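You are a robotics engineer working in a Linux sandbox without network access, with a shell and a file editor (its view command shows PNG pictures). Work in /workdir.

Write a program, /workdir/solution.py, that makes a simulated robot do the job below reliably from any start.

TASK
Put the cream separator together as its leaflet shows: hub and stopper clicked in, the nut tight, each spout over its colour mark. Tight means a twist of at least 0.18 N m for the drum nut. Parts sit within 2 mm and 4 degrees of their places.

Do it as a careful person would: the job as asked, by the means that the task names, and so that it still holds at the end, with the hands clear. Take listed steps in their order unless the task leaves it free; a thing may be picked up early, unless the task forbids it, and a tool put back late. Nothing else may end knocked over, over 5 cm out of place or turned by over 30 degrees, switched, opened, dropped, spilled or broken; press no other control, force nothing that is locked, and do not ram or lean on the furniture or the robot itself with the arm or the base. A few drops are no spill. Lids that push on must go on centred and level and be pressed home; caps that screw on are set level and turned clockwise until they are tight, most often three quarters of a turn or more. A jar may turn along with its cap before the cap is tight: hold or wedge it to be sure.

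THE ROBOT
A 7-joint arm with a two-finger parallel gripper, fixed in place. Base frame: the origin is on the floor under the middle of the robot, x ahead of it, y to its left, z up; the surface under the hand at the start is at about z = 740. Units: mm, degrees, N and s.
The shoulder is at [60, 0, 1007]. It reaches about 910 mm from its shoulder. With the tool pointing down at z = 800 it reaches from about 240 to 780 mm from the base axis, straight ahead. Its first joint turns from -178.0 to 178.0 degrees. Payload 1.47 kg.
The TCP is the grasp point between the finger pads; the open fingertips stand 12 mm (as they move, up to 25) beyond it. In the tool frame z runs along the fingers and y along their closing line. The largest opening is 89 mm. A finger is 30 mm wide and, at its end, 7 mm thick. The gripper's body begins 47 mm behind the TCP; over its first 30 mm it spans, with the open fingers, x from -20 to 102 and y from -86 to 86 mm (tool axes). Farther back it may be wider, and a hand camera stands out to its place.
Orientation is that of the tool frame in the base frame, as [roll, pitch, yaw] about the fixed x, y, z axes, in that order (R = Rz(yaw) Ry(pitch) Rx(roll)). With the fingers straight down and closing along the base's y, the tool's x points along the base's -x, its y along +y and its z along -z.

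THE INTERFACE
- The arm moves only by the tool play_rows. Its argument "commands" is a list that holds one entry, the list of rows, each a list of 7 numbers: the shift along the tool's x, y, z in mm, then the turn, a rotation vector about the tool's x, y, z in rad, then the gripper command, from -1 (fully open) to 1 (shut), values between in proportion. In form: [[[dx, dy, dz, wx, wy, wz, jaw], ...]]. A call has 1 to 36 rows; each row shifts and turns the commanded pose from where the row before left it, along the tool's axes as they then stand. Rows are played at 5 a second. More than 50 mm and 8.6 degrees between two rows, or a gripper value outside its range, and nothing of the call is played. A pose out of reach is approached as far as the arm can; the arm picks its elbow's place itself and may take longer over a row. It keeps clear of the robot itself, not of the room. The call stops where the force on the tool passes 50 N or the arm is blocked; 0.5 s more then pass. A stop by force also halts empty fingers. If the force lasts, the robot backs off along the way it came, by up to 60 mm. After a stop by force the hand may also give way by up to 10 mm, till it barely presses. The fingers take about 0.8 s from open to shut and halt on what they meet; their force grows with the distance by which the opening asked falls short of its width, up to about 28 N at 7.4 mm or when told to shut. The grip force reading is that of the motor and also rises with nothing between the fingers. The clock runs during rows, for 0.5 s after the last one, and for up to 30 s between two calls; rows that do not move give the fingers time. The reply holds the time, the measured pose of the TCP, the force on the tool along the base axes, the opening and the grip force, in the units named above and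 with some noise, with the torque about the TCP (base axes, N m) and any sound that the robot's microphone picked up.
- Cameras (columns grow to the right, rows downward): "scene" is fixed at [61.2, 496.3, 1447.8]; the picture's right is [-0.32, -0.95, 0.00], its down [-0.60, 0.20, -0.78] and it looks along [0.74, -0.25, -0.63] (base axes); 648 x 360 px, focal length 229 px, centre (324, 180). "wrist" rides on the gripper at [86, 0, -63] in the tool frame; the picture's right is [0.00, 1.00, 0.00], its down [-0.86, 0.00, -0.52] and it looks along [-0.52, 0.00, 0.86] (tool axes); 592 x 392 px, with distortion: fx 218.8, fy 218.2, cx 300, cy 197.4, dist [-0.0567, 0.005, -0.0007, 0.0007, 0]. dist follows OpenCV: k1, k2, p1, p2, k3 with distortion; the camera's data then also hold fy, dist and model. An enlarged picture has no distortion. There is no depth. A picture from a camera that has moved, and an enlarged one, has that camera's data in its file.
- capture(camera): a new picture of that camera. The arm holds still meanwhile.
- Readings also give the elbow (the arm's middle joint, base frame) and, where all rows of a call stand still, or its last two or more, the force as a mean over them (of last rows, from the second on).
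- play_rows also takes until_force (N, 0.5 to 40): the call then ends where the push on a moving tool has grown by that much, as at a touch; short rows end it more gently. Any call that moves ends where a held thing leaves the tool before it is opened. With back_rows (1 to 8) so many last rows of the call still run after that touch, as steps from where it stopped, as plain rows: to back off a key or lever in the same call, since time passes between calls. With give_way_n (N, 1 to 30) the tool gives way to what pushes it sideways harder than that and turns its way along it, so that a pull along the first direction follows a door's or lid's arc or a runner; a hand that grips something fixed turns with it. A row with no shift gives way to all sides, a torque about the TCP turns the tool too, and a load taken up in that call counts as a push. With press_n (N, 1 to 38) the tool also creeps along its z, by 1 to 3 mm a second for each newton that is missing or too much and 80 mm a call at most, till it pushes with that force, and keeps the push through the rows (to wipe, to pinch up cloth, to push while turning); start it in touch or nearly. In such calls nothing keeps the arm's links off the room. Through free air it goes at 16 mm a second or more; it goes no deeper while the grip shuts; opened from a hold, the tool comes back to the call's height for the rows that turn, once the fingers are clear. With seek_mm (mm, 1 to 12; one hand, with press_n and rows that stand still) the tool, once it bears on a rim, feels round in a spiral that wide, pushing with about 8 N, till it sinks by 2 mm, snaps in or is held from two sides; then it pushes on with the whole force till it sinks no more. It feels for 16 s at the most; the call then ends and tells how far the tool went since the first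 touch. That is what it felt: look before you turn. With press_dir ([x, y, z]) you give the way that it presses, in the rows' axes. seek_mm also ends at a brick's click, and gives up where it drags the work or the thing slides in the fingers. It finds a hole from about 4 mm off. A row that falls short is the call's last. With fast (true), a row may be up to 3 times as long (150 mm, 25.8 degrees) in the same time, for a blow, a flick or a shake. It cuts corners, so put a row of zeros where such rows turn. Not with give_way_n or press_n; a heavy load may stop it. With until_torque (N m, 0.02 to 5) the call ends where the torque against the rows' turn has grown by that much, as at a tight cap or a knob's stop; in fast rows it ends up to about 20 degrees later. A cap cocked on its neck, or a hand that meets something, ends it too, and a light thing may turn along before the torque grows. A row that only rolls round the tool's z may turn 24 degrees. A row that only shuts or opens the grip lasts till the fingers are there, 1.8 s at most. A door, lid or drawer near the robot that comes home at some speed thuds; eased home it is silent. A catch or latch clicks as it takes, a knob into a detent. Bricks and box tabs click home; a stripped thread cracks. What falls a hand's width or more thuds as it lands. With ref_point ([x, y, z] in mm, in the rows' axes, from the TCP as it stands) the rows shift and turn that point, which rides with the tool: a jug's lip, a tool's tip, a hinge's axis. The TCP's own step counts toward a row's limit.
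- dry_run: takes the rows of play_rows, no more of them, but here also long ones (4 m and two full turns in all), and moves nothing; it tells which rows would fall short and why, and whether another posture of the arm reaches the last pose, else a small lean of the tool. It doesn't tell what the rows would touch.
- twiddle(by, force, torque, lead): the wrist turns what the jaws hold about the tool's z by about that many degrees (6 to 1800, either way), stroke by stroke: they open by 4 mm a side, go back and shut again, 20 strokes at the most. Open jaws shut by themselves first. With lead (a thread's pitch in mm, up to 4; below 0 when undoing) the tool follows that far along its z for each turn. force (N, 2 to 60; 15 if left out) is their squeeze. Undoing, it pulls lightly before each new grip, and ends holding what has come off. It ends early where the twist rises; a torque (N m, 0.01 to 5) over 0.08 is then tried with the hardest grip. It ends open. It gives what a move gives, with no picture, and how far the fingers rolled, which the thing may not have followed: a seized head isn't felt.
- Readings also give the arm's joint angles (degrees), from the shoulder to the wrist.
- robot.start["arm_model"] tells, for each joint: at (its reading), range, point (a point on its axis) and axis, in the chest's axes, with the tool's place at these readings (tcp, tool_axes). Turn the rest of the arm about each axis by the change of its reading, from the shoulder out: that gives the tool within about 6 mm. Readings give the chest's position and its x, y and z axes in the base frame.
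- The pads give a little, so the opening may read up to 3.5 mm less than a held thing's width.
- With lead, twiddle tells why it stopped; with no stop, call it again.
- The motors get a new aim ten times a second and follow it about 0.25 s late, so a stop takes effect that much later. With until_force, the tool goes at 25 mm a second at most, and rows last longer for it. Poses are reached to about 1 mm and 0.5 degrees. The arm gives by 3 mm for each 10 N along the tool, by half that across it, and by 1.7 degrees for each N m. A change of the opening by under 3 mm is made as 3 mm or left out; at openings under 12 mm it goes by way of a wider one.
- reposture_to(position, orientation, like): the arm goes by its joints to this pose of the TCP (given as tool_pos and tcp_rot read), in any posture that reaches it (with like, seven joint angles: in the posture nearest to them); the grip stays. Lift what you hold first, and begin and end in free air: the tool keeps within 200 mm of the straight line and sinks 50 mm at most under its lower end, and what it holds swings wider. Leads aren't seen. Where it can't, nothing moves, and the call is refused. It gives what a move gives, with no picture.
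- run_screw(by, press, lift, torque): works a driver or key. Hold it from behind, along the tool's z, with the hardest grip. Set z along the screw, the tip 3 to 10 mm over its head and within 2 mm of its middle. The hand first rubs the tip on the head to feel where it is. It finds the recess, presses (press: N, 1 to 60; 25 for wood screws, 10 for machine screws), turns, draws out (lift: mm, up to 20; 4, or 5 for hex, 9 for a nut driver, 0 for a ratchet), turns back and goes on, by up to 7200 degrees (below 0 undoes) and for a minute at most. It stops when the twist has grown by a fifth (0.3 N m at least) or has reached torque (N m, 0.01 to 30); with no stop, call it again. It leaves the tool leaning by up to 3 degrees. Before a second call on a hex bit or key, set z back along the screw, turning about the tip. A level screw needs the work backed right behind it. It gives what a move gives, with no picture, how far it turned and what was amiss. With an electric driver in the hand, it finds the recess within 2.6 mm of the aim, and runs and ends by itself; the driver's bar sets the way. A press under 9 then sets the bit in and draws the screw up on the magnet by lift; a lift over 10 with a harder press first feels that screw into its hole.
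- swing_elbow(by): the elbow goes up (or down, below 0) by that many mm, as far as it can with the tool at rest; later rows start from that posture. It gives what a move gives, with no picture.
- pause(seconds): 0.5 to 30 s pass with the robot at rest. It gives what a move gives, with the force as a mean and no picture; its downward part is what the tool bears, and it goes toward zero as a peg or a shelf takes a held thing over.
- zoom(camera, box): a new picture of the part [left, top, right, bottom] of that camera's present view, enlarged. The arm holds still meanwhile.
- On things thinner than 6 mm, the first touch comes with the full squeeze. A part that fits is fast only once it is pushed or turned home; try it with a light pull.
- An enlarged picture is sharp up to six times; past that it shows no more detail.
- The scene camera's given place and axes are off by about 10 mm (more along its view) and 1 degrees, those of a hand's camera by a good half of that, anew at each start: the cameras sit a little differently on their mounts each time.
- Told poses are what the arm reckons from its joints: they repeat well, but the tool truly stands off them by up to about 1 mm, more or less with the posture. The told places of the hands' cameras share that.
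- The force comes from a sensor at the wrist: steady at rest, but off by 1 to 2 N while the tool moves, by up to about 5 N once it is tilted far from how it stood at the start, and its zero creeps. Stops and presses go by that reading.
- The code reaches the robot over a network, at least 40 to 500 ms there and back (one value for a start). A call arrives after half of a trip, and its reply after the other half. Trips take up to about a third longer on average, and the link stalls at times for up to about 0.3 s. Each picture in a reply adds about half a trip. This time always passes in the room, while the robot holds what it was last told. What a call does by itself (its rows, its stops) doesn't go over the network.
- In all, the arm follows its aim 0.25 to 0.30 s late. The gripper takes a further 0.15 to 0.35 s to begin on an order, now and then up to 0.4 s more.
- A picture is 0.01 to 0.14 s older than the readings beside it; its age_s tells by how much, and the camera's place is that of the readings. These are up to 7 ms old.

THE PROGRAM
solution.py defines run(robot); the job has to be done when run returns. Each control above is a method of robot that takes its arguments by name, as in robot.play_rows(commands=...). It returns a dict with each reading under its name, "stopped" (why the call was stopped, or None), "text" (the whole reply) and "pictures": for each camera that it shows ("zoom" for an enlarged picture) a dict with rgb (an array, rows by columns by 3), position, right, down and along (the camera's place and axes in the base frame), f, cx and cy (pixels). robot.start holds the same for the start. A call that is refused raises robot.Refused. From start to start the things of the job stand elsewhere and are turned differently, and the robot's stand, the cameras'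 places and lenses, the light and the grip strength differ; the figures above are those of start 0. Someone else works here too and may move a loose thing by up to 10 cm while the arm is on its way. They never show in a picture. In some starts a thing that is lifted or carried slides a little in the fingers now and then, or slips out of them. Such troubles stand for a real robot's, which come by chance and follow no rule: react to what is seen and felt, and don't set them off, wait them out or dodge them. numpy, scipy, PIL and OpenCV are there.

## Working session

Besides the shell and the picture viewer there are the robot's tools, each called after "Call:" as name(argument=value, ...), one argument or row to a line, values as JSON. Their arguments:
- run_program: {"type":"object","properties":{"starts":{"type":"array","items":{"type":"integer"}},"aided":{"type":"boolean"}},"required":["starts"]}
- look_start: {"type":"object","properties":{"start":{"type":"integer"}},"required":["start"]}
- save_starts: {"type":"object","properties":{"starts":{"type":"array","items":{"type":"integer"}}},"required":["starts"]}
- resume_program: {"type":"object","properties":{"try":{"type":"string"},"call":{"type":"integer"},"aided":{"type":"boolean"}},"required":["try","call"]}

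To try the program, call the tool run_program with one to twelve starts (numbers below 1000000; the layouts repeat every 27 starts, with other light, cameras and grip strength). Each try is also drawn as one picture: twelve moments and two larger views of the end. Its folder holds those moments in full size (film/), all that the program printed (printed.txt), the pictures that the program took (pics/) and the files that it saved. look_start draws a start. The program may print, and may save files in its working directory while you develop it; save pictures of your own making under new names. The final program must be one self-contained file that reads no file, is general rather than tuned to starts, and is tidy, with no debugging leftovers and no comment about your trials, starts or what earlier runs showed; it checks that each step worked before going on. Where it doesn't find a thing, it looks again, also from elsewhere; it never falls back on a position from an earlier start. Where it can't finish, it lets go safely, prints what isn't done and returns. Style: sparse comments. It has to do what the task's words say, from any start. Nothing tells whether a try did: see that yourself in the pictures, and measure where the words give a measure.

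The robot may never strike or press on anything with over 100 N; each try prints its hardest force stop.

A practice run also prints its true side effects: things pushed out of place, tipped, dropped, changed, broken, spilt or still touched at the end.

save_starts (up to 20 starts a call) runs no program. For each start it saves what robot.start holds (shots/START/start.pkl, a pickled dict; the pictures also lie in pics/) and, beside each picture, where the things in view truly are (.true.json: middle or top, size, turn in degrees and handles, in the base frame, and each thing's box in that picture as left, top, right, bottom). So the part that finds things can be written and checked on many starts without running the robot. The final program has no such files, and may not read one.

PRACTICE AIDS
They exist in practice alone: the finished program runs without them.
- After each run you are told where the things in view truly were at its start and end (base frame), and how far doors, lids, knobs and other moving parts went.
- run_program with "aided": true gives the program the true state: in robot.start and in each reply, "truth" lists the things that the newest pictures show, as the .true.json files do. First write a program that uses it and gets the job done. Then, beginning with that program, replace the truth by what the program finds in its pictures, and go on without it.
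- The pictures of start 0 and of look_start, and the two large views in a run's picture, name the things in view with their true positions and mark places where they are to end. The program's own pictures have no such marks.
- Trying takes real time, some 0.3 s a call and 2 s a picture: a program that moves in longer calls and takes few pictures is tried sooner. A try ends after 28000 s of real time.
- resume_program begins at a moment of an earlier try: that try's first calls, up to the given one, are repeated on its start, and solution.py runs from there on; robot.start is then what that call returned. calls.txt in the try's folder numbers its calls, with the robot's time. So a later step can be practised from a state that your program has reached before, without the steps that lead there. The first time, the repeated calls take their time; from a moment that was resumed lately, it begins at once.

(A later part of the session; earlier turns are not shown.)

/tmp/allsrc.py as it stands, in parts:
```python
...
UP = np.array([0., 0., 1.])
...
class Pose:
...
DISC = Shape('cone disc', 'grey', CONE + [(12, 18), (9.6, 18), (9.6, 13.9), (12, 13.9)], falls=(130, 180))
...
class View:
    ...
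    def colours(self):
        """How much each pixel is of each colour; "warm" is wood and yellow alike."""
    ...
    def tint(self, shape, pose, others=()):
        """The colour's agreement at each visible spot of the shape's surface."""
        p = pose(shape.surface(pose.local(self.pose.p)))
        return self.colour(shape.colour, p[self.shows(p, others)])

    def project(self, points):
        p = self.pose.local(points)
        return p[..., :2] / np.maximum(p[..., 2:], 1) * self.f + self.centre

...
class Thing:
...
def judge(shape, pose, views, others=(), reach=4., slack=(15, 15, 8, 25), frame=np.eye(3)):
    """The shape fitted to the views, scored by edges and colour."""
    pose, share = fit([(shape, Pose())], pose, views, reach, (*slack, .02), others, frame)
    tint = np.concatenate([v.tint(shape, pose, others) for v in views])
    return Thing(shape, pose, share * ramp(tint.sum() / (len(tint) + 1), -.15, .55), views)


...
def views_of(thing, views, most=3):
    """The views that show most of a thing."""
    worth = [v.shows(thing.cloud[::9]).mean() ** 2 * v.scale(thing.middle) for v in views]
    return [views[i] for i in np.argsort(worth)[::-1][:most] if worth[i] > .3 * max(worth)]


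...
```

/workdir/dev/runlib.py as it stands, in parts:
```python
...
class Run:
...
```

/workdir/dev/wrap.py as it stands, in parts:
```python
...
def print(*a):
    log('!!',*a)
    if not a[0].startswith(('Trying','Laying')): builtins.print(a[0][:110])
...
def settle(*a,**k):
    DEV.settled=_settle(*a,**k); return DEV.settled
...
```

View /tmp/m.png

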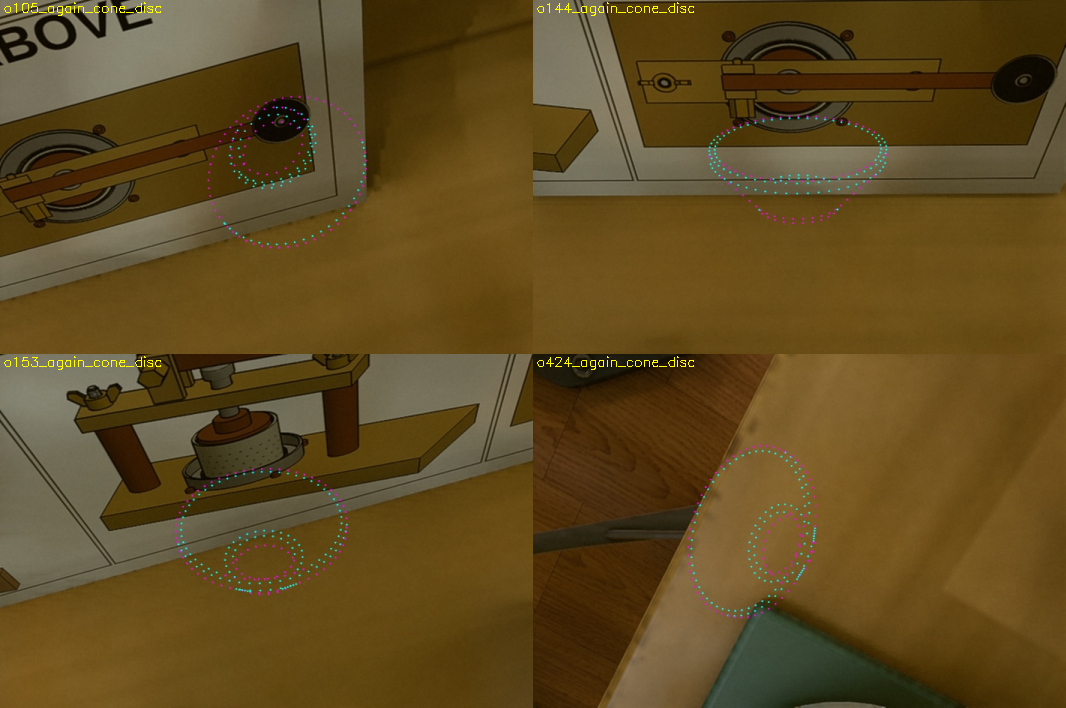

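```bash
cd /workdir && cat > /tmp/t.py <<'E'
from runlib import *
r=Run('068_start30'); ns=[n for n in sorted(r.pics) if 64<n<100]; print(ns)
ims=[]
for P in ([143,652,759],[194,540,759],[2,546,759]):
    P=np.array(P,float); th=Thing(DISC,Pose(P-UP*9))
    vs=views_of(th,[r[n] for n in ns],3); row=[]
    print(P,[ '%.2f'%judge(DISC,th.pose,[v]).score for v in vs],'tint',['%.2f'%v.tint(DISC,th.pose).mean() for v in vs], 'all %.2f'%settle(th,vs).score)
    for v in vs[:2]:
        u,w=v.project(P).astype(int); h=55
        pad=lambda im:cv2.copyMakeBorder(im,h,h,h,h,0)[w:w+2*h,u:u+2*h]
        a=pad(v.rgb.astype(np.uint8)[...,::-1].copy()); g=pad(np.dstack([v.colours['grey'],v.colours['green'],v.colours['warm']]))
        row+= [cv2.resize(x,(280,280),interpolation=cv2.INTER_CUBIC) for x in (np.clip(a*1.6,0,255).astype(np.uint8),g)]
    ims.append(np.hstack(row))
cv2.imwrite('/tmp/m.png',np.vstack(ims))
E
./py /tmp/t.py
```

```text
[66, 68, 70, 72, 74, 76, 78, 80, 82, 84, 86, 88, 90, 92, 94, 96, 98]
[143. 652. 759.] ['0.27', '0.29', '0.27'] tint ['0.15', '0.14', '0.25'] all 0.24
[194. 540. 759.] ['0.26', '0.34', '0.33'] tint ['0.13', '0.26', '0.27'] all 0.24
[  2. 546. 759.] ['0.67'] tint ['0.51'] all 0.67Traceback (most recent call last):
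  File "/tmp/t.py", line 14, in <module>
    cv2.imwrite('/tmp/m.png',np.vstack(ims))
                             ~~~~~~~~~^^^^^
    return _nx.concatenate(arrs, 0, dtype=dtype, casting=casting)
           ~~~~~~~~~~~~~~~^^^^^^^^^^^^^^^^^^^^^^^^^^^^^^^^^^^^^^^
ValueError: all the input array dimensions except for the concatenation axis must match exactly, but along dimension 1, the array at index 0 has size 1120 and the array at index 2 has size 560
```

View /tmp/m.png

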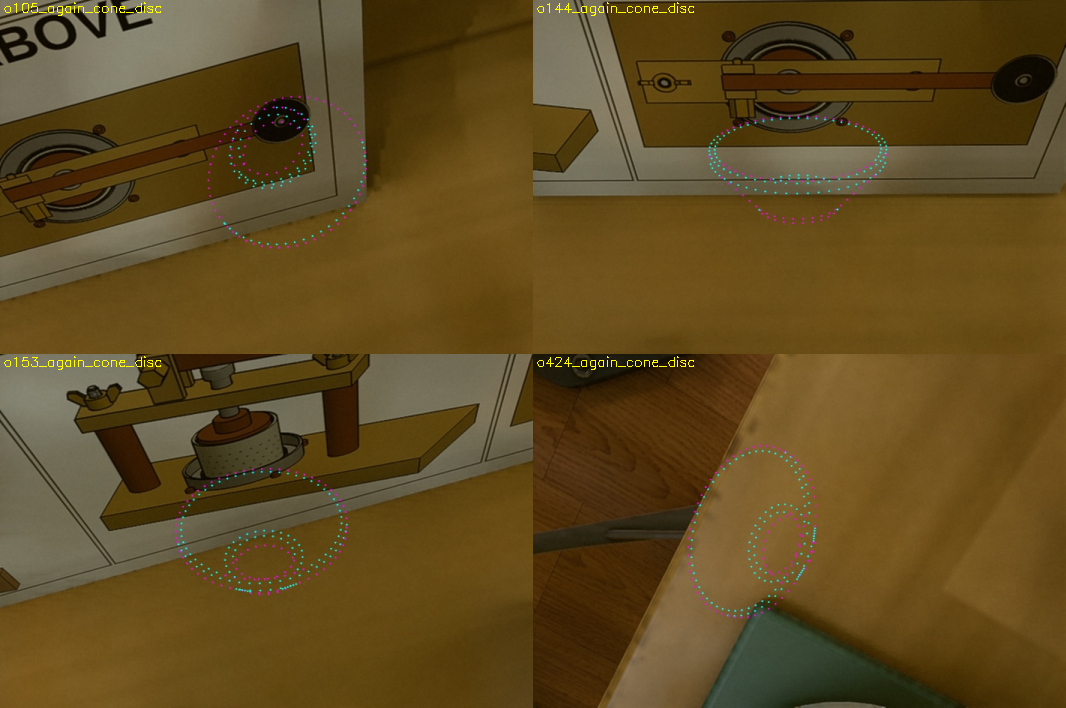

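```bash
cd /workdir && wc -l src/*.py && ls runs | tail -12 && df -h /workdir | tail -1
```

```text
   133 src/a_geom.py
   160 src/b_shapes.py
   256 src/c_vision.py
   271 src/d_detect.py
   142 src/e_scene.py
   145 src/f_arm.py
   117 src/g_grips.py
   350 src/h_worker.py
   792 src/i_job.py
  2366 total
065_start44
065_start45
066_start34
067_start34
068_start28
068_start29
068_start30
068_start31
068_start36
068_start39
068_start41
068_start42
/dev/vda        252G   15G   67G  18% /
```

```bash
cd /workdir && cat src/c_vision.py src/d_detect.py
```

```text
# ---------------------------------------------------------------- pictures and edge fitting

def finger_tip(opening):
    """How far the finger tips stand beyond the TCP."""
    return np.sqrt(55. ** 2 - (opening / 2 - 9) ** 2) - 30.04


def hand_boxes(opening):
    """The gripper in the tool frame: four boxes for the fingers' ends, then the rest."""
    y, z = opening / 2, finger_tip(opening)
    pairs = [[(-15, y, z - 39), (15, y + 7, z)], [(-8, y + 7, z - 39), (8, y + 13, z - 9)],
             [(-14, y - 1, z - 58), (14, y + 19, z - 39)], [(-7, y + 19, z - 70), (7, y + 31, z - 47)],
             [(-7, y + 31, z - 105), (7, y + 43, z - 58)], [(-14, min(y, 16), -50), (14, y + 5, z - 52)]]
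    boxes = []
    for low, high in pairs:
        boxes += [[low, high], [(low[0], -high[1], low[2]), (high[0], -low[1], high[2])]]
    boxes += [[(-22, -51, -90), (22, 51, -47)], [(-32, -51, -175), (32, 51, -90)],
              [(-52, -19, -115), (-22, 19, -73)], [(72, -17, -95), (112, 17, -55)],
              [(30, -8, -125), (80, 8, -85)], [(-44, -44, -290), (44, 44, -175)]]
    return np.array(boxes, float)


def finger_ends(opening):
    """Points on the edges of the fingers, near their ends."""
    rim = [(x, 0) for x in range(-15, 16, 5)] + list(product((-15, 15), (4, 8, 13)))
    return np.array([(x, side * (opening / 2 + y), finger_tip(opening) - back)
                     for (x, back), y, side in product(rim, (0, 7), (-1, 1))])


def ramp(x, low, high):
    return np.clip((x - low) / (high - low), 0, 1)


def sample(image, uv):
    count = np.size(uv) // 2
    flat = np.zeros((count // 256 + 1, 256, 2), np.float32)
    flat.reshape(-1, 2)[:count] = np.reshape(uv, (-1, 2))
    out = cv2.remap(image, flat, None, cv2.INTER_LINEAR, borderMode=cv2.BORDER_REPLICATE)
    return out.reshape(-1, *image.shape[2:])[:count].reshape(np.shape(uv)[:-1] + image.shape[2:])


class Camera:
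    """The wrist camera's place on the tool: as told, and the correction found for it."""

    def __init__(self, start):
        self.picture = start['pictures']['wrist']
        self.told = reported_pose(start).inverse() * picture_pose(self.picture)
        self.fix = Pose()

    @property
    def mount(self):
        return self.told * self.fix

    def register(self, shots):
        """From pairs of a tool reading and a picture's pose: the told mount, and the fixed offset between the two."""
        def solve(errors):
            A = np.vstack([np.c_[tool.R, np.eye(3)] for tool, _ in shots] + [np.diag([.1] * 5 + [1.5])])
            return np.linalg.lstsq(A, np.r_[np.ravel(errors), np.zeros(6)], rcond=None)[0].reshape(2, 3)

        own, common = solve([rotvec(eye.R @ (tool.R @ self.told.R).T) for tool, eye in shots])
        self.told.R = spin(own) @ self.told.R
        own, shift = solve([(eye * self.told.inverse()).p - tool.p for tool, eye in shots])
        self.told.p += own
        return Pose(shift, spin(common))

    def box(self, tool, points, most=6.):
        """The part of the camera's picture that holds the points."""
        pic = self.picture
        h, w = pic['rgb'].shape[:2]
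        p = (tool * self.mount).local(points)
        xy = np.clip(p[:, :2] / np.maximum(p[:, 2:], 1), -1.6, 1.6)
        r = np.sum(xy ** 2, 1, keepdims=True)
        uv = xy * (1 + pic['dist'][0] * r + pic['dist'][1] * r * r) * pic['f'] + [pic['cx'], pic['cy']]
        low, high = np.clip(uv.min(0), 0, [w, h]), np.clip(uv.max(0), 0, [w, h])
        half = np.array([w, h]) / 2 * max(1 / most, np.max((high - low) / [w, h]))
        centre = np.clip((low + high) / 2, half, [w, h] - half)
        return [int(round(x)) for x in (*(centre - half), *(centre + half))]


def reported_pose(reply):
    return Pose(reply['tool_pos'], Rotation.from_euler('xyz', reply['tcp_rot'], degrees=True).as_matrix())


def picture_pose(pic):
    axes = np.c_[pic['right'], pic['down'], pic['along']]
    return Pose(pic['position'], Rotation.from_matrix(axes).as_matrix())


class View:
    def __init__(self, pic, camera, opening):
        self.camera, self.rgb = camera, pic['rgb']
        self.told = picture_pose(pic)
        self.f, self.centre = pic['f'], np.array([pic['cx'], pic['cy']]) - .5
        self.size = np.array(self.rgb.shape[1::-1])
        self.hand = hand_boxes(opening + 3.6)[:13] + np.array([-1.2, 1.2])[:, None]
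        self.smooth = cv2.GaussianBlur(np.float32(self.rgb), (0, 0), .9)
        self.spread = {}
        self.grain = max(1., 2.5 * float(np.median(norm(self.smooth[:, 2:] - self.smooth[:, :-2]))) / 2)

    @property
    def pose(self):
        return self.told * self.camera.fix

    @property
    def tool(self):
        return self.told * self.camera.told.inverse()

    @cached_property
    def clear(self):
        """Where the gripper does not hide the scene."""
        mask = np.ones(self.rgb.shape[:2], np.float32)
        for box in self.tool(corners(self.hand)):
            box = box[self.pose.local(box)[:, 2] > 5]
            if len(box) > 2:
                cv2.fillConvexPoly(mask, cv2.convexHull(np.int32(self.project(box))), 0)
        return cv2.copyMakeBorder(cv2.erode(mask, np.ones((5, 5)))[2:-2, 2:-2], 2, 2, 2, 2, cv2.BORDER_CONSTANT)

    @cached_property
    def colours(self):
        """How much each pixel is of each colour; "warm" is wood and yellow alike."""
        a, b = np.moveaxis(np.log((self.smooth[..., ::2] + 22) / (self.smooth[..., 1:2] + 22)), -1, 0)
        red, blue = ramp(a + .2 * b, .26, .4), ramp(b - a, .1, .35)
        green = ramp(-a - .1 * b, -.02, .05) * (1 - blue)
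        warm = ramp(a - .25 * b, .3, .4) * (1 - red)
        grey = (1 - red) * (1 - blue) * (1 - green) * (1 - warm)
        yellow = warm * (1 - .6 * ramp(a + .2 * b, .12, .2))
        names = 'red', 'blue', 'green', 'grey', 'yellow', 'warm'
        return dict(zip(names, np.uint8(255 * self.clear * [red, blue, green, grey, yellow, warm])))

    def colour(self, name, points):
        return sample(self.colours[name], self.project(points)) / 255

    def directions(self, blur):
        """The picture's edges as vectors of twice their angle, spread over some pixels."""
        if blur not in self.spread:
            gy, gx = np.gradient(self.smooth, axis=(0, 1))
            xx, xy, yy = (np.sum(g, -1) for g in (gx * gx, gx * gy, gy * gy))
            field = np.dstack([yy - xx, -2 * xy]) / (xx + yy + (3 * self.grain) ** 2)[..., None]
            self.spread[blur] = np.dstack([cv2.GaussianBlur(field * self.clear[..., None], (0, 0), blur), self.clear])
        return self.spread[blur]

    def likeness(self, shape, axis, middles):
        """For many places at once: the edges and the colour that agree with the shape, and the share in view."""
        camera = self.pose
        ray = camera.p - middles
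        side = unit(np.cross(axis, ray))
        frames = np.stack([np.cross(side, axis), side, np.broadcast_to(axis, side.shape)], 1) @ camera.R
        q = shape.sketch(angle(ray, axis)) @ np.float32(frames) + np.float32(camera.local(middles))[:, None]
        uv = q[..., :2] / np.maximum(q[..., 2:], 1) * np.float32(self.f) + np.float32(self.centre)
        x, y = np.moveaxis(uv[:, 44:88] - uv[:, :44], -1, 0)
        found = sample(self.directions(max(1, round(2 * np.median(self.f / norm(ray))))), uv[:, :44])
        edges = (found[..., 0] * (x * x - y * y) + found[..., 1] * 2 * x * y) / (x * x + y * y + 1e-9)
        seen, tint = found[..., 2].mean(1), sample(self.colours[shape.colour], uv[:, 88:]).mean(1) / 255
        return np.array([edges.mean(1), tint, seen]) * (seen > .4)

    def tint(self, shape, pose, others=()):
        """The colour's agreement at each visible spot of the shape's surface."""
        p = pose(shape.surface(pose.local(self.pose.p)))
        return self.colour(shape.colour, p[self.shows(p, others)])

    def project(self, points):
        p = self.pose.local(points)
        return p[..., :2] / np.maximum(p[..., 2:], 1) * self.f + self.centre

    def scale(self, point):
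        return self.f / max(self.pose.local(point)[2], 20)

    def shows(self, points, others=()):
        uv, eye = self.project(points), self.pose.p
        seen = np.all((uv > 3) & (uv < self.size - 4), 1) & (self.pose.local(points)[:, 2] > 10)
        seen &= ~boxes_block(self.hand, self.tool.local(points), self.tool.local(eye))
        for shape, pose in others:
            offset, rays = pose(shape.middle) - eye, unit(points - eye)
            near = seen & (offset @ offset - (rays @ offset) ** 2 < shape.extent ** 2)
            if near.any():
                seen[near] = ~shape.blocks(pose.local(points[near]), pose.local(eye))
        return seen

    def outline(self, shape, pose, others=()):
        """The shape's visible edges: points, pixels, normals in the picture and weights."""
        p, t, w = shape.edges(pose.local(self.pose.p))
        p, t = pose(p), t @ pose.R.T
        seen = self.shows(p, others)
        p, t, w = p[seen], t[seen], w[seen]
        uv = self.project(p)
        along = self.project(p + .1 * t) - uv
        length = np.minimum(norm(along) / (.1 * self.scale(pose(shape.middle))), 1)
        return p, uv, unit(along[:, ::-1] * [1, -1]), w * length

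    def nearest_edge(self, uv, normal, reach):
        """For each pixel, the offset along its normal to the likeliest edge, and its clarity."""
        steps = np.arange(-int(reach) - 3, int(reach) + 4.)
        side = normal[:, None, ::-1] * [-1.5, 1.5]
        line = uv[:, None] + normal[:, None] * steps[:, None]
        left, middle, right = (sample(self.smooth, line + k * side) for k in (-1, 0, 1))
        mean = (left + middle + right) / 3
        across = norm(mean[:, 2:] - mean[:, :-2]) / 2
        along = norm(right - left)[:, 1:-1] / 3
        before, here, after = across[:, :-2], across[:, 1:-1], across[:, 2:]
        peak = (here >= before) & (here > after) & (here > 1.7 * along[:, 1:-1])
        offset = steps[2:-2] + .5 * (before - after) / np.minimum(before - 2 * here + after, -1e-6)
        clarity = peak * here ** 2 / (here ** 2 + (2 * self.grain) ** 2)
        merit = clarity * here ** .3 * np.exp(-np.minimum((offset / reach) ** 2, 30))
        best = np.arange(len(uv)), merit.argmax(1)
        return np.where(peak[best], offset[best], 0), clarity[best]

    def misfit(self, shape, pose, reach, others=()):
        """Edge points, the directions in which they are measured, their errors (mm) and weights."""
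        p, uv, normal, w = self.outline(shape, pose, others)
        if len(p) < 3:
            return np.zeros((0, 3)), np.zeros((0, 3)), np.zeros(0), np.zeros(0), np.zeros(0)
        camera = self.pose
        offset, clarity = self.nearest_edge(uv, normal, max(reach * self.scale(pose(shape.middle)), 1.8))
        q = camera.local(p)
        direction = np.c_[normal, -np.sum(normal * q[:, :2], 1) / q[:, 2]] @ camera.R.T
        return p, direction, offset * q[:, 2] / self.f, w, clarity


class SceneView(View):
    """The fixed camera's picture at the start."""

    def __init__(self, start, camera):
        super().__init__(start['pictures']['scene'], camera, 0)
        self.clear = np.pad(np.ones(self.size[::-1] - 4, np.float32), 2)


def robust(error, reach):
    return 1 / (1 + (error / (.5 * reach)) ** 2) ** 2


def fit(parts, pose, views, reach, slack, others=(), frame=np.eye(3)):
    """Draws a rigid group of (shape, place) onto the edges in the views; returns its pose and the share found.

    `slack` is how far it is expected to move: mm along the axes of `frame`, then degrees of tilt and of spin.
    """
    first, pivot = pose, np.mean([place(shape.middle) for shape, place in parts], 0)
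    stiff, own = np.zeros((6, 6)), np.outer(pose.axis, pose.axis)
    stiff[:3, :3] = frame @ np.diag(1 / np.square(slack[:3])) @ frame.T
    stiff[3:, 3:] = (np.eye(3) - own) / np.radians(slack[3]) ** 2 + own / np.radians(slack[4]) ** 2
    for now in (reach, reach, .6 * reach, .4 * reach, max(.25 * reach, .6), .6):
        centre, placed = pose(pivot), [(shape, pose * place) for shape, place in parts]
        rows = [v.misfit(*part, now, [*others, *placed[:i], *placed[i + 1:]])
                for v in views for i, part in enumerate(placed)]
        p, d, error, w, clarity = map(np.concatenate, zip(*rows))
        if len(p) < 12:
            return pose, 0.
        J = np.c_[d, np.cross(p - centre, d)]
        moved = np.r_[centre - first(pivot), rotvec(pose.R @ first.R.T)]
        x = np.zeros(6)
        for spread in (2, 1, .7):
            k = w * clarity * robust(error - J @ x, max(spread * now, .6)) / max(now, .8) ** 2
            x = np.linalg.solve(J.T @ (J * k[:, None]) + stiff, J.T @ (k * error) - stiff @ moved)
        pose = pose.turned(spin(x[3:]), centre).shifted(x[:3])
    near = max(.45, .7 / max(v.scale(centre) for v in views))
    return pose, float(np.sum(w * clarity * np.exp(-((error - J @ x) / near) ** 2 / 2)) / (w.sum() + 3))


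# ---------------------------------------------------------------- finding things

class Thing:
    def __init__(self, shape, pose, score=0., views=()):
        self.shape, self.pose, self.score, self.views = shape, pose, score, list(views)

    @property
    def middle(self):
        return self.pose(self.shape.middle)

    @property
    def cloud(self):
        return self.pose(self.shape.cloud)

    def __iter__(self):
        return iter((self.shape, self.pose))

    def overlaps(self, other):
        """Whether the two would take up the same room, or one would be a detail of the other."""
        small, big = sorted((self, other), key=lambda t: t.shape.extent)
        if norm(small.middle - big.middle) > small.shape.extent + big.shape.extent + 50:
            return False
        if small.shape is big.shape and norm(small.middle - big.middle) < 9:
            return True
        if GASKET in (small.shape, big.shape) and {small.shape, big.shape} & {DISC, NECKED, NUT}:
            return False
        p = big.pose.local(small.cloud)
        inside = norm(p[:, :2]) < big.shape.girth[np.clip(p[:, 2], 0, big.shape.height).astype(int)] - 1
        if big.shape.has_chute:
            inside |= (np.abs(p[:, 0] - 85) < 28) & (np.abs(p[:, 1]) < 10)
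        return np.mean(inside & (p[:, 2] > -6) & (p[:, 2] < big.shape.height + 6)) > .2


def level_grid(centre, reach, step=4.):
    x = np.arange(-reach, reach + step, step)
    return np.stack([*np.meshgrid(x, x), np.zeros((len(x), len(x)))], -1) + centre


def colour_share(colour, views, points, blur=1):
    """For points on a grid, the share of the views that show the colour there."""
    shown = sum(v.colour(colour, points) for v in views)
    seen = sum(sample(v.clear, v.project(points)) for v in views)
    return cv2.blur(shown, (blur, blur)) / (cv2.blur(seen, (blur, blur)) + .1)


def guesses(shape, views, grid, rests, count, allowed=True):
    """The likeliest rough poses of a shape that rests at about the grid's level."""
    size = int(shape.extent / norm(grid[0, 1] - grid[0, 0])) * 2 + 1
    share = colour_share(shape.colour, views, grid + UP * min(shape.height / 2, shape.radius), size)
    spots = grid[allowed & (share > (.06 if shape in (GASKET, STOPPER) else .14))]
    near = [sample(v.clear, v.project(spots)) > 0 for v in views]
    if shape.radius > 40:
        near = [v.shows(spots + UP * shape.height) | n for v, n in zip(views, near)]
    rows = []
    for tilt in rests if len(spots) else ():
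        for yaw in range(0, 360, 15) if tilt % 180 else (0,):
            R = turn(UP, yaw) @ turn(Y_AXIS, tilt)
            for lift in (0,) if tilt % 180 else (-4, 4, 12):
                middles = spots + UP * (lift + shape.middle @ R[2] - shape.lowest(R))
                total = np.zeros((3, len(spots)))
                for view, some in zip(views, near):
                    if some.any():
                        total[:, some] += view.likeness(shape, R[:, 2], middles[some])
                score = np.maximum(total[0], 0) * (total[1] + .1 * total[2]) / (total[2] + .4) ** 2
                rows += [(score[i], middles[i], R) for i in np.argsort(-score)[:40 * count]]
    found = []
    for score, middle, R in sorted(rows, key=lambda row: -row[0]):
        if found and (len(found) == count or score < .25 * found[0].score):
            break
        if all(norm(middle - t.middle) > .6 * shape.extent or angle(R[:, 2], t.pose.axis) > 50 for t in found):
            found.append(Thing(shape, Pose(middle - R @ shape.middle, R), score))
    return found


def judge(shape, pose, views, others=(), reach=4., slack=(15, 15, 8, 25), frame=np.eye(3)):
    """The shape fitted to the views, scored by edges and colour."""
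    pose, share = fit([(shape, Pose())], pose, views, reach, (*slack, .02), others, frame)
    tint = np.concatenate([v.tint(shape, pose, others) for v in views])
    return Thing(shape, pose, share * ramp(tint.sum() / (len(tint) + 1), -.15, .55), views)


def best_of(things):
    return max(things, key=lambda thing: thing.score)


def polish(shape, pose, views, others, slack, frame=np.eye(3), tries=30):
    """Fits from many starts near the pose, since neighbouring edges are easily taken for one another."""
    random = np.random.default_rng(0)
    best = judge(shape, pose, views, others, 2.5, slack, frame)
    ray = frame @ (unit(pose(shape.middle) - views[0].pose.p) @ frame * np.minimum(np.array(slack[:3]) / 3, 1))
    for i in range(3 * tries):
        if i >= tries and best.score > .62:
            break
        start, size = (best.pose, .5) if i % 2 else (pose, 1.)
        x = size * random.normal(size=6)
        start = start.shifted(frame @ (x[:3] * slack[:3] / 3) + 5 * x[3] * ray)
        start = start.turned(spin(start.R[:, :2] @ np.radians(.6 * slack[3] * x[4:])), start(shape.middle))
        best = max(best, judge(shape, start, views, others, 2.5 * size, slack, frame),
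                   key=lambda thing: thing.score - .008 * norm(thing.middle - pose(shape.middle)))
    return best


def aim_chute(thing, views, others=(), span=12.):
    """Turns a spout about its axis to where its chute shows; tells whether it does show."""
    step = max(span / 45, .5)

    def evidence(pose):
        rows = [v.misfit(thing.shape, pose, 1.2 * step, others) for v in views]
        edges = sum(np.sum((w * c * robust(e, 2 * step))[norm(pose.local(p)[:, :2]) > 60]) for p, _, e, w, c in rows)
        bed = pose([(x, y, 14) for x in range(62, 110, 6) for y in (-7, 0, 7)])
        tint = np.concatenate([v.colour(thing.shape.colour, bed[v.shows(bed)]) for v in views])
        return edges * tint.sum() / (len(tint) + 1)

    poses = [thing.pose * Pose(R=turn(UP, a)) for a in np.arange(-span, span + step, step)]
    scores = np.convolve([evidence(pose) for pose in poses], [.25, .5, .25], 'same')
    if scores.max() < 5:
        return False
    thing.pose = poses[np.argmax(scores)]
    return step == .5 or aim_chute(thing, views, others)


def settle(thing, views, others=(), levels=(TABLE, MAT, MAT + 8), tries=0):
    """Fits a thing as standing on one of the levels, and as leaning any way; keeps the best."""
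    shape, pose = thing
    poses = [pose] + [pose.turned(turn(heading(a), 16), thing.middle) for a in range(0, 360, 72)]
    leaning = best_of([judge(shape, start, views, others) for start in poses])
    fits = [leaning, polish(shape, leaning.pose, views, others, (6, 6, 6, 8), tries=tries)] if tries else [leaning]
    for z in levels if abs(leaning.pose.axis[2]) > .9 else ():
        for start in (thing, leaning):
            R = swing(start.pose.axis, UP * np.sign(leaning.pose.axis[2])) @ start.pose.R
            level = Pose(at_height(start.middle, z - shape.lowest(R)), R)
            fits.append(judge(shape, level, views, others, slack=(15, 15, .05, .03)))
            fits[-1].score *= 1.07
    best = best_of(fits)
    best.pose = Pose(best.pose.p, swing(pose.axis, best.pose.axis) @ pose.R)
    return best


def views_of(thing, views, most=3):
    """The views that show most of a thing."""
    worth = [v.shows(thing.cloud[::9]).mean() ** 2 * v.scale(thing.middle) for v in views]
    return [views[i] for i in np.argsort(worth)[::-1][:most] if worth[i] > .3 * max(worth)]


def candidates(shape, count, views, grid, known, fallen, allowed):
    rests = shape.rests + shape.falls * fallen
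    for other in known:
        if other.shape is not GASKET:
            taken = .8 * min(other.shape.radius, other.shape.extent / 1.5)
            allowed = allowed & (norm((grid - other.middle)[..., :2]) > taken)
    for guess in guesses(shape, views, grid, rests, count * (1 + fallen), allowed):
        good = views_of(guess, views)
        if good and not any(guess.overlaps(t) for t in known):
            thing = settle(guess, good, known)
            if shape.has_chute:
                shown = aim_chute(thing, good, known, 180.)
                thing = settle(thing, good, known)
                thing.score *= 1 if shown else .6
            if min(abs(thing.pose.tilt - rest) for rest in rests) < 50:
                yield thing


def detect(shapes, views, grid, known=(), lost=(), allowed=True):
    """Finds the shapes (one entry for each thing sought) among the known things; the plain ones first."""
    found, left = [], list(shapes)
    for least, more in ((.4, 3), (.27, 6)):
        things = [thing for shape in dict.fromkeys(left) for thing in candidates(
            shape, 2 * left.count(shape) + more, views, grid, [*known, *found], shape in lost, allowed)]
        for thing in sorted(things, key=lambda t: -t.score * t.shape.extent ** .3):
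            if thing.shape in left and thing.score > least and not any(thing.overlaps(t) for t in (*known, *found)):
                found.append(thing)
                left.remove(thing.shape)
    return found


def find_housing(view, spot, reach):
    """A list of one housing or none; at any height, since the camera's true place is not known yet."""
    grids = [level_grid(at_height(spot, TABLE + z), reach, 3 + reach / 130) for z in (-28, -4, 20)]
    things = [guess for grid in grids for guess in guesses(HOUSING, [view], grid, (0,), 2)]
    for near in (5., 3.):
        things = [judge(HOUSING, thing.pose, [view], (), near, (20, 20, 20, 1)) for thing in things]
    return sorted((thing for thing in things if thing.score > .3), key=lambda thing: thing.score)[-1:]


def find_boards(views, shoulder):
    """The two green boards, left one first, each with its y axis pointing away from the robot."""
    grid, square = level_grid(at_height(shoulder, MAT), 950), level_grid(np.zeros(3), 240)
    green, wood = (np.float32(colour_share(colour, views, grid)) for colour in ('green', 'warm'))
    score, yaws, boards = np.zeros(green.shape), np.zeros(green.shape), []
    for yaw in np.arange(0, 90, 1.5):
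        out = np.abs(square @ turn(UP, yaw)).max(-1)
        inside, beside = np.float32(out < 162), np.float32((out >= 162) & (out < 190))
        match = (cv2.filter2D(green - .5 * wood, -1, inside) - cv2.filter2D(green, -1, beside)) / inside.sum()
        score, yaws = np.maximum(score, match), np.where(match > score, yaw, yaws)
    for _ in range(2):
        spot = np.unravel_index(np.argmax(score), score.shape)
        if score[spot] < .1:
            return []
        boards.append((grid[spot], yaws[spot]))
        score[np.abs(norm(grid - grid[spot]) - 550) > 120] = 0
    boards.sort(key=lambda board: -bearing(board[0] - shoulder))
    along = bearing(boards[1][0] - boards[0][0])
    return [Pose(p, turn(UP, along + (yaw - along + 45) % 90 - 45)) for p, yaw in boards]


def find_border(board, side, views):
    """Where the table's wood ends on one side of a board, as a frame whose y axis points beyond."""
    strip = np.c_[np.arange(-200, 201, 8.), np.zeros(51), np.full(51, TABLE - MAT)]
    lines = [board * Pose(R=turn(UP, side + yaw)) * Pose((0, y, 0))
             for y in range(185, 400, 3) for yaw in np.arange(-14, 14.1, 1.5)]
    before, beyond = (np.array([line(strip + [0, y, 0]) for line in lines]) for y in (-5, 5))
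    score = sum(v.colour('warm', before) * v.colour('grey', beyond) for v in views)
    return lines[int(np.argmax(np.minimum(score, 2).sum(1)))].shifted(UP * (TABLE - MAT))


def mark_bearing(colour, views, bases, others):
    """The bearing of the triangle of that colour on the housing's side, or None."""
    bearings, z = np.arange(0, 360, .25), np.arange(28., 70.)[:, None]
    out = heading(bearings)
    side = out * np.interp(z, (10, 81), (76, 57.2))[..., None] + UP * z[..., None]
    off = np.abs(wrap(bearings))
    half = np.where(z < 42, 18.5, .54 * (66.5 - z))
    inside, around, tip = off < half, (off >= half) & (off < np.maximum(half, 0) + 7), (off < half - 1) & (z > 44)

    def over(mask, values):
        spectrum = np.sum(np.fft.rfft(mask) * np.fft.rfft(values), 0)
        return np.fft.irfft(spectrum) / mask.sum()

    score = np.zeros(len(bearings))
    for view, base in zip(views, bases):
        points = base.p + side
        seen = view.shows(points.reshape(-1, 3), others).reshape(points.shape[:2])
        seen &= np.sum(unit(view.pose.p - points) * (out + .24 * UP), -1) > .25
        red, own = view.colour('red', points), view.colour(colour, points)
        contrast = over(around, red * seen) + over(inside, (1 - red) * seen) - 1
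        score = np.maximum(score, contrast * (over(tip, own * seen) > .4))
    peak = bearings[np.argmax(score)]
    top = np.maximum(score - score.max() + .05, 0) * (np.abs(wrap(bearings - peak)) < 5)
    return peak + top @ wrap(bearings - peak) / top.sum() if score.max() > .55 else None


def calibrate(camera, sightings):
    """Corrects the camera's place from sightings (view, housing's top in the camera's frame) of the housing."""
    def errors(x):
        fix, rows = Pose(x[:3], spin(x[3:6] / 200)), []
        for view, seen in sightings:
            d, ray = (view.told * fix).local(x[6:] + UP * 90) - seen, unit(seen)
            rows.append(d - .75 * ray * (ray @ d))
        return np.r_[np.ravel(rows), x[:6] * .03, (x[8] - TABLE) * .5]

    view, seen = sightings[-1]
    x = least_squares(errors, np.r_[np.zeros(6), at_height(view.pose(seen), TABLE)], loss='cauchy', f_scale=.6).x
    camera.fix = Pose(x[:3], spin(x[3:6] / 200))
    return x[6:], norm(errors(x)[:-7].reshape(-1, 3))


def refine_camera(camera, views, base):
    """Corrects the camera's place further by the housing's edges in all the views; returns the housing's place."""
    for reach in (3, 2, 1.2, .8, .6, .6):
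        H, g = np.diag([.01] * 3 + [300] * 3 + [0, 0, .5]), np.zeros(9)
        for view in views:
            p, d, error, w, clarity = view.misfit(HOUSING, Pose(base), reach)
            eye, k = view.pose, w * clarity * robust(error, 1.2 * reach)
            J = np.c_[-d @ eye.R, -np.cross(p - eye.p, d) @ eye.R, d]
            k *= 30 / (k.sum() + 10)
            H, g = H + J.T @ (J * k[:, None]), g + J.T @ (k * error)
        x = np.linalg.solve(H, g)
        camera.fix, base = camera.fix * Pose(x[:3], spin(x[3:6])), base + x[6:]
    return base
```

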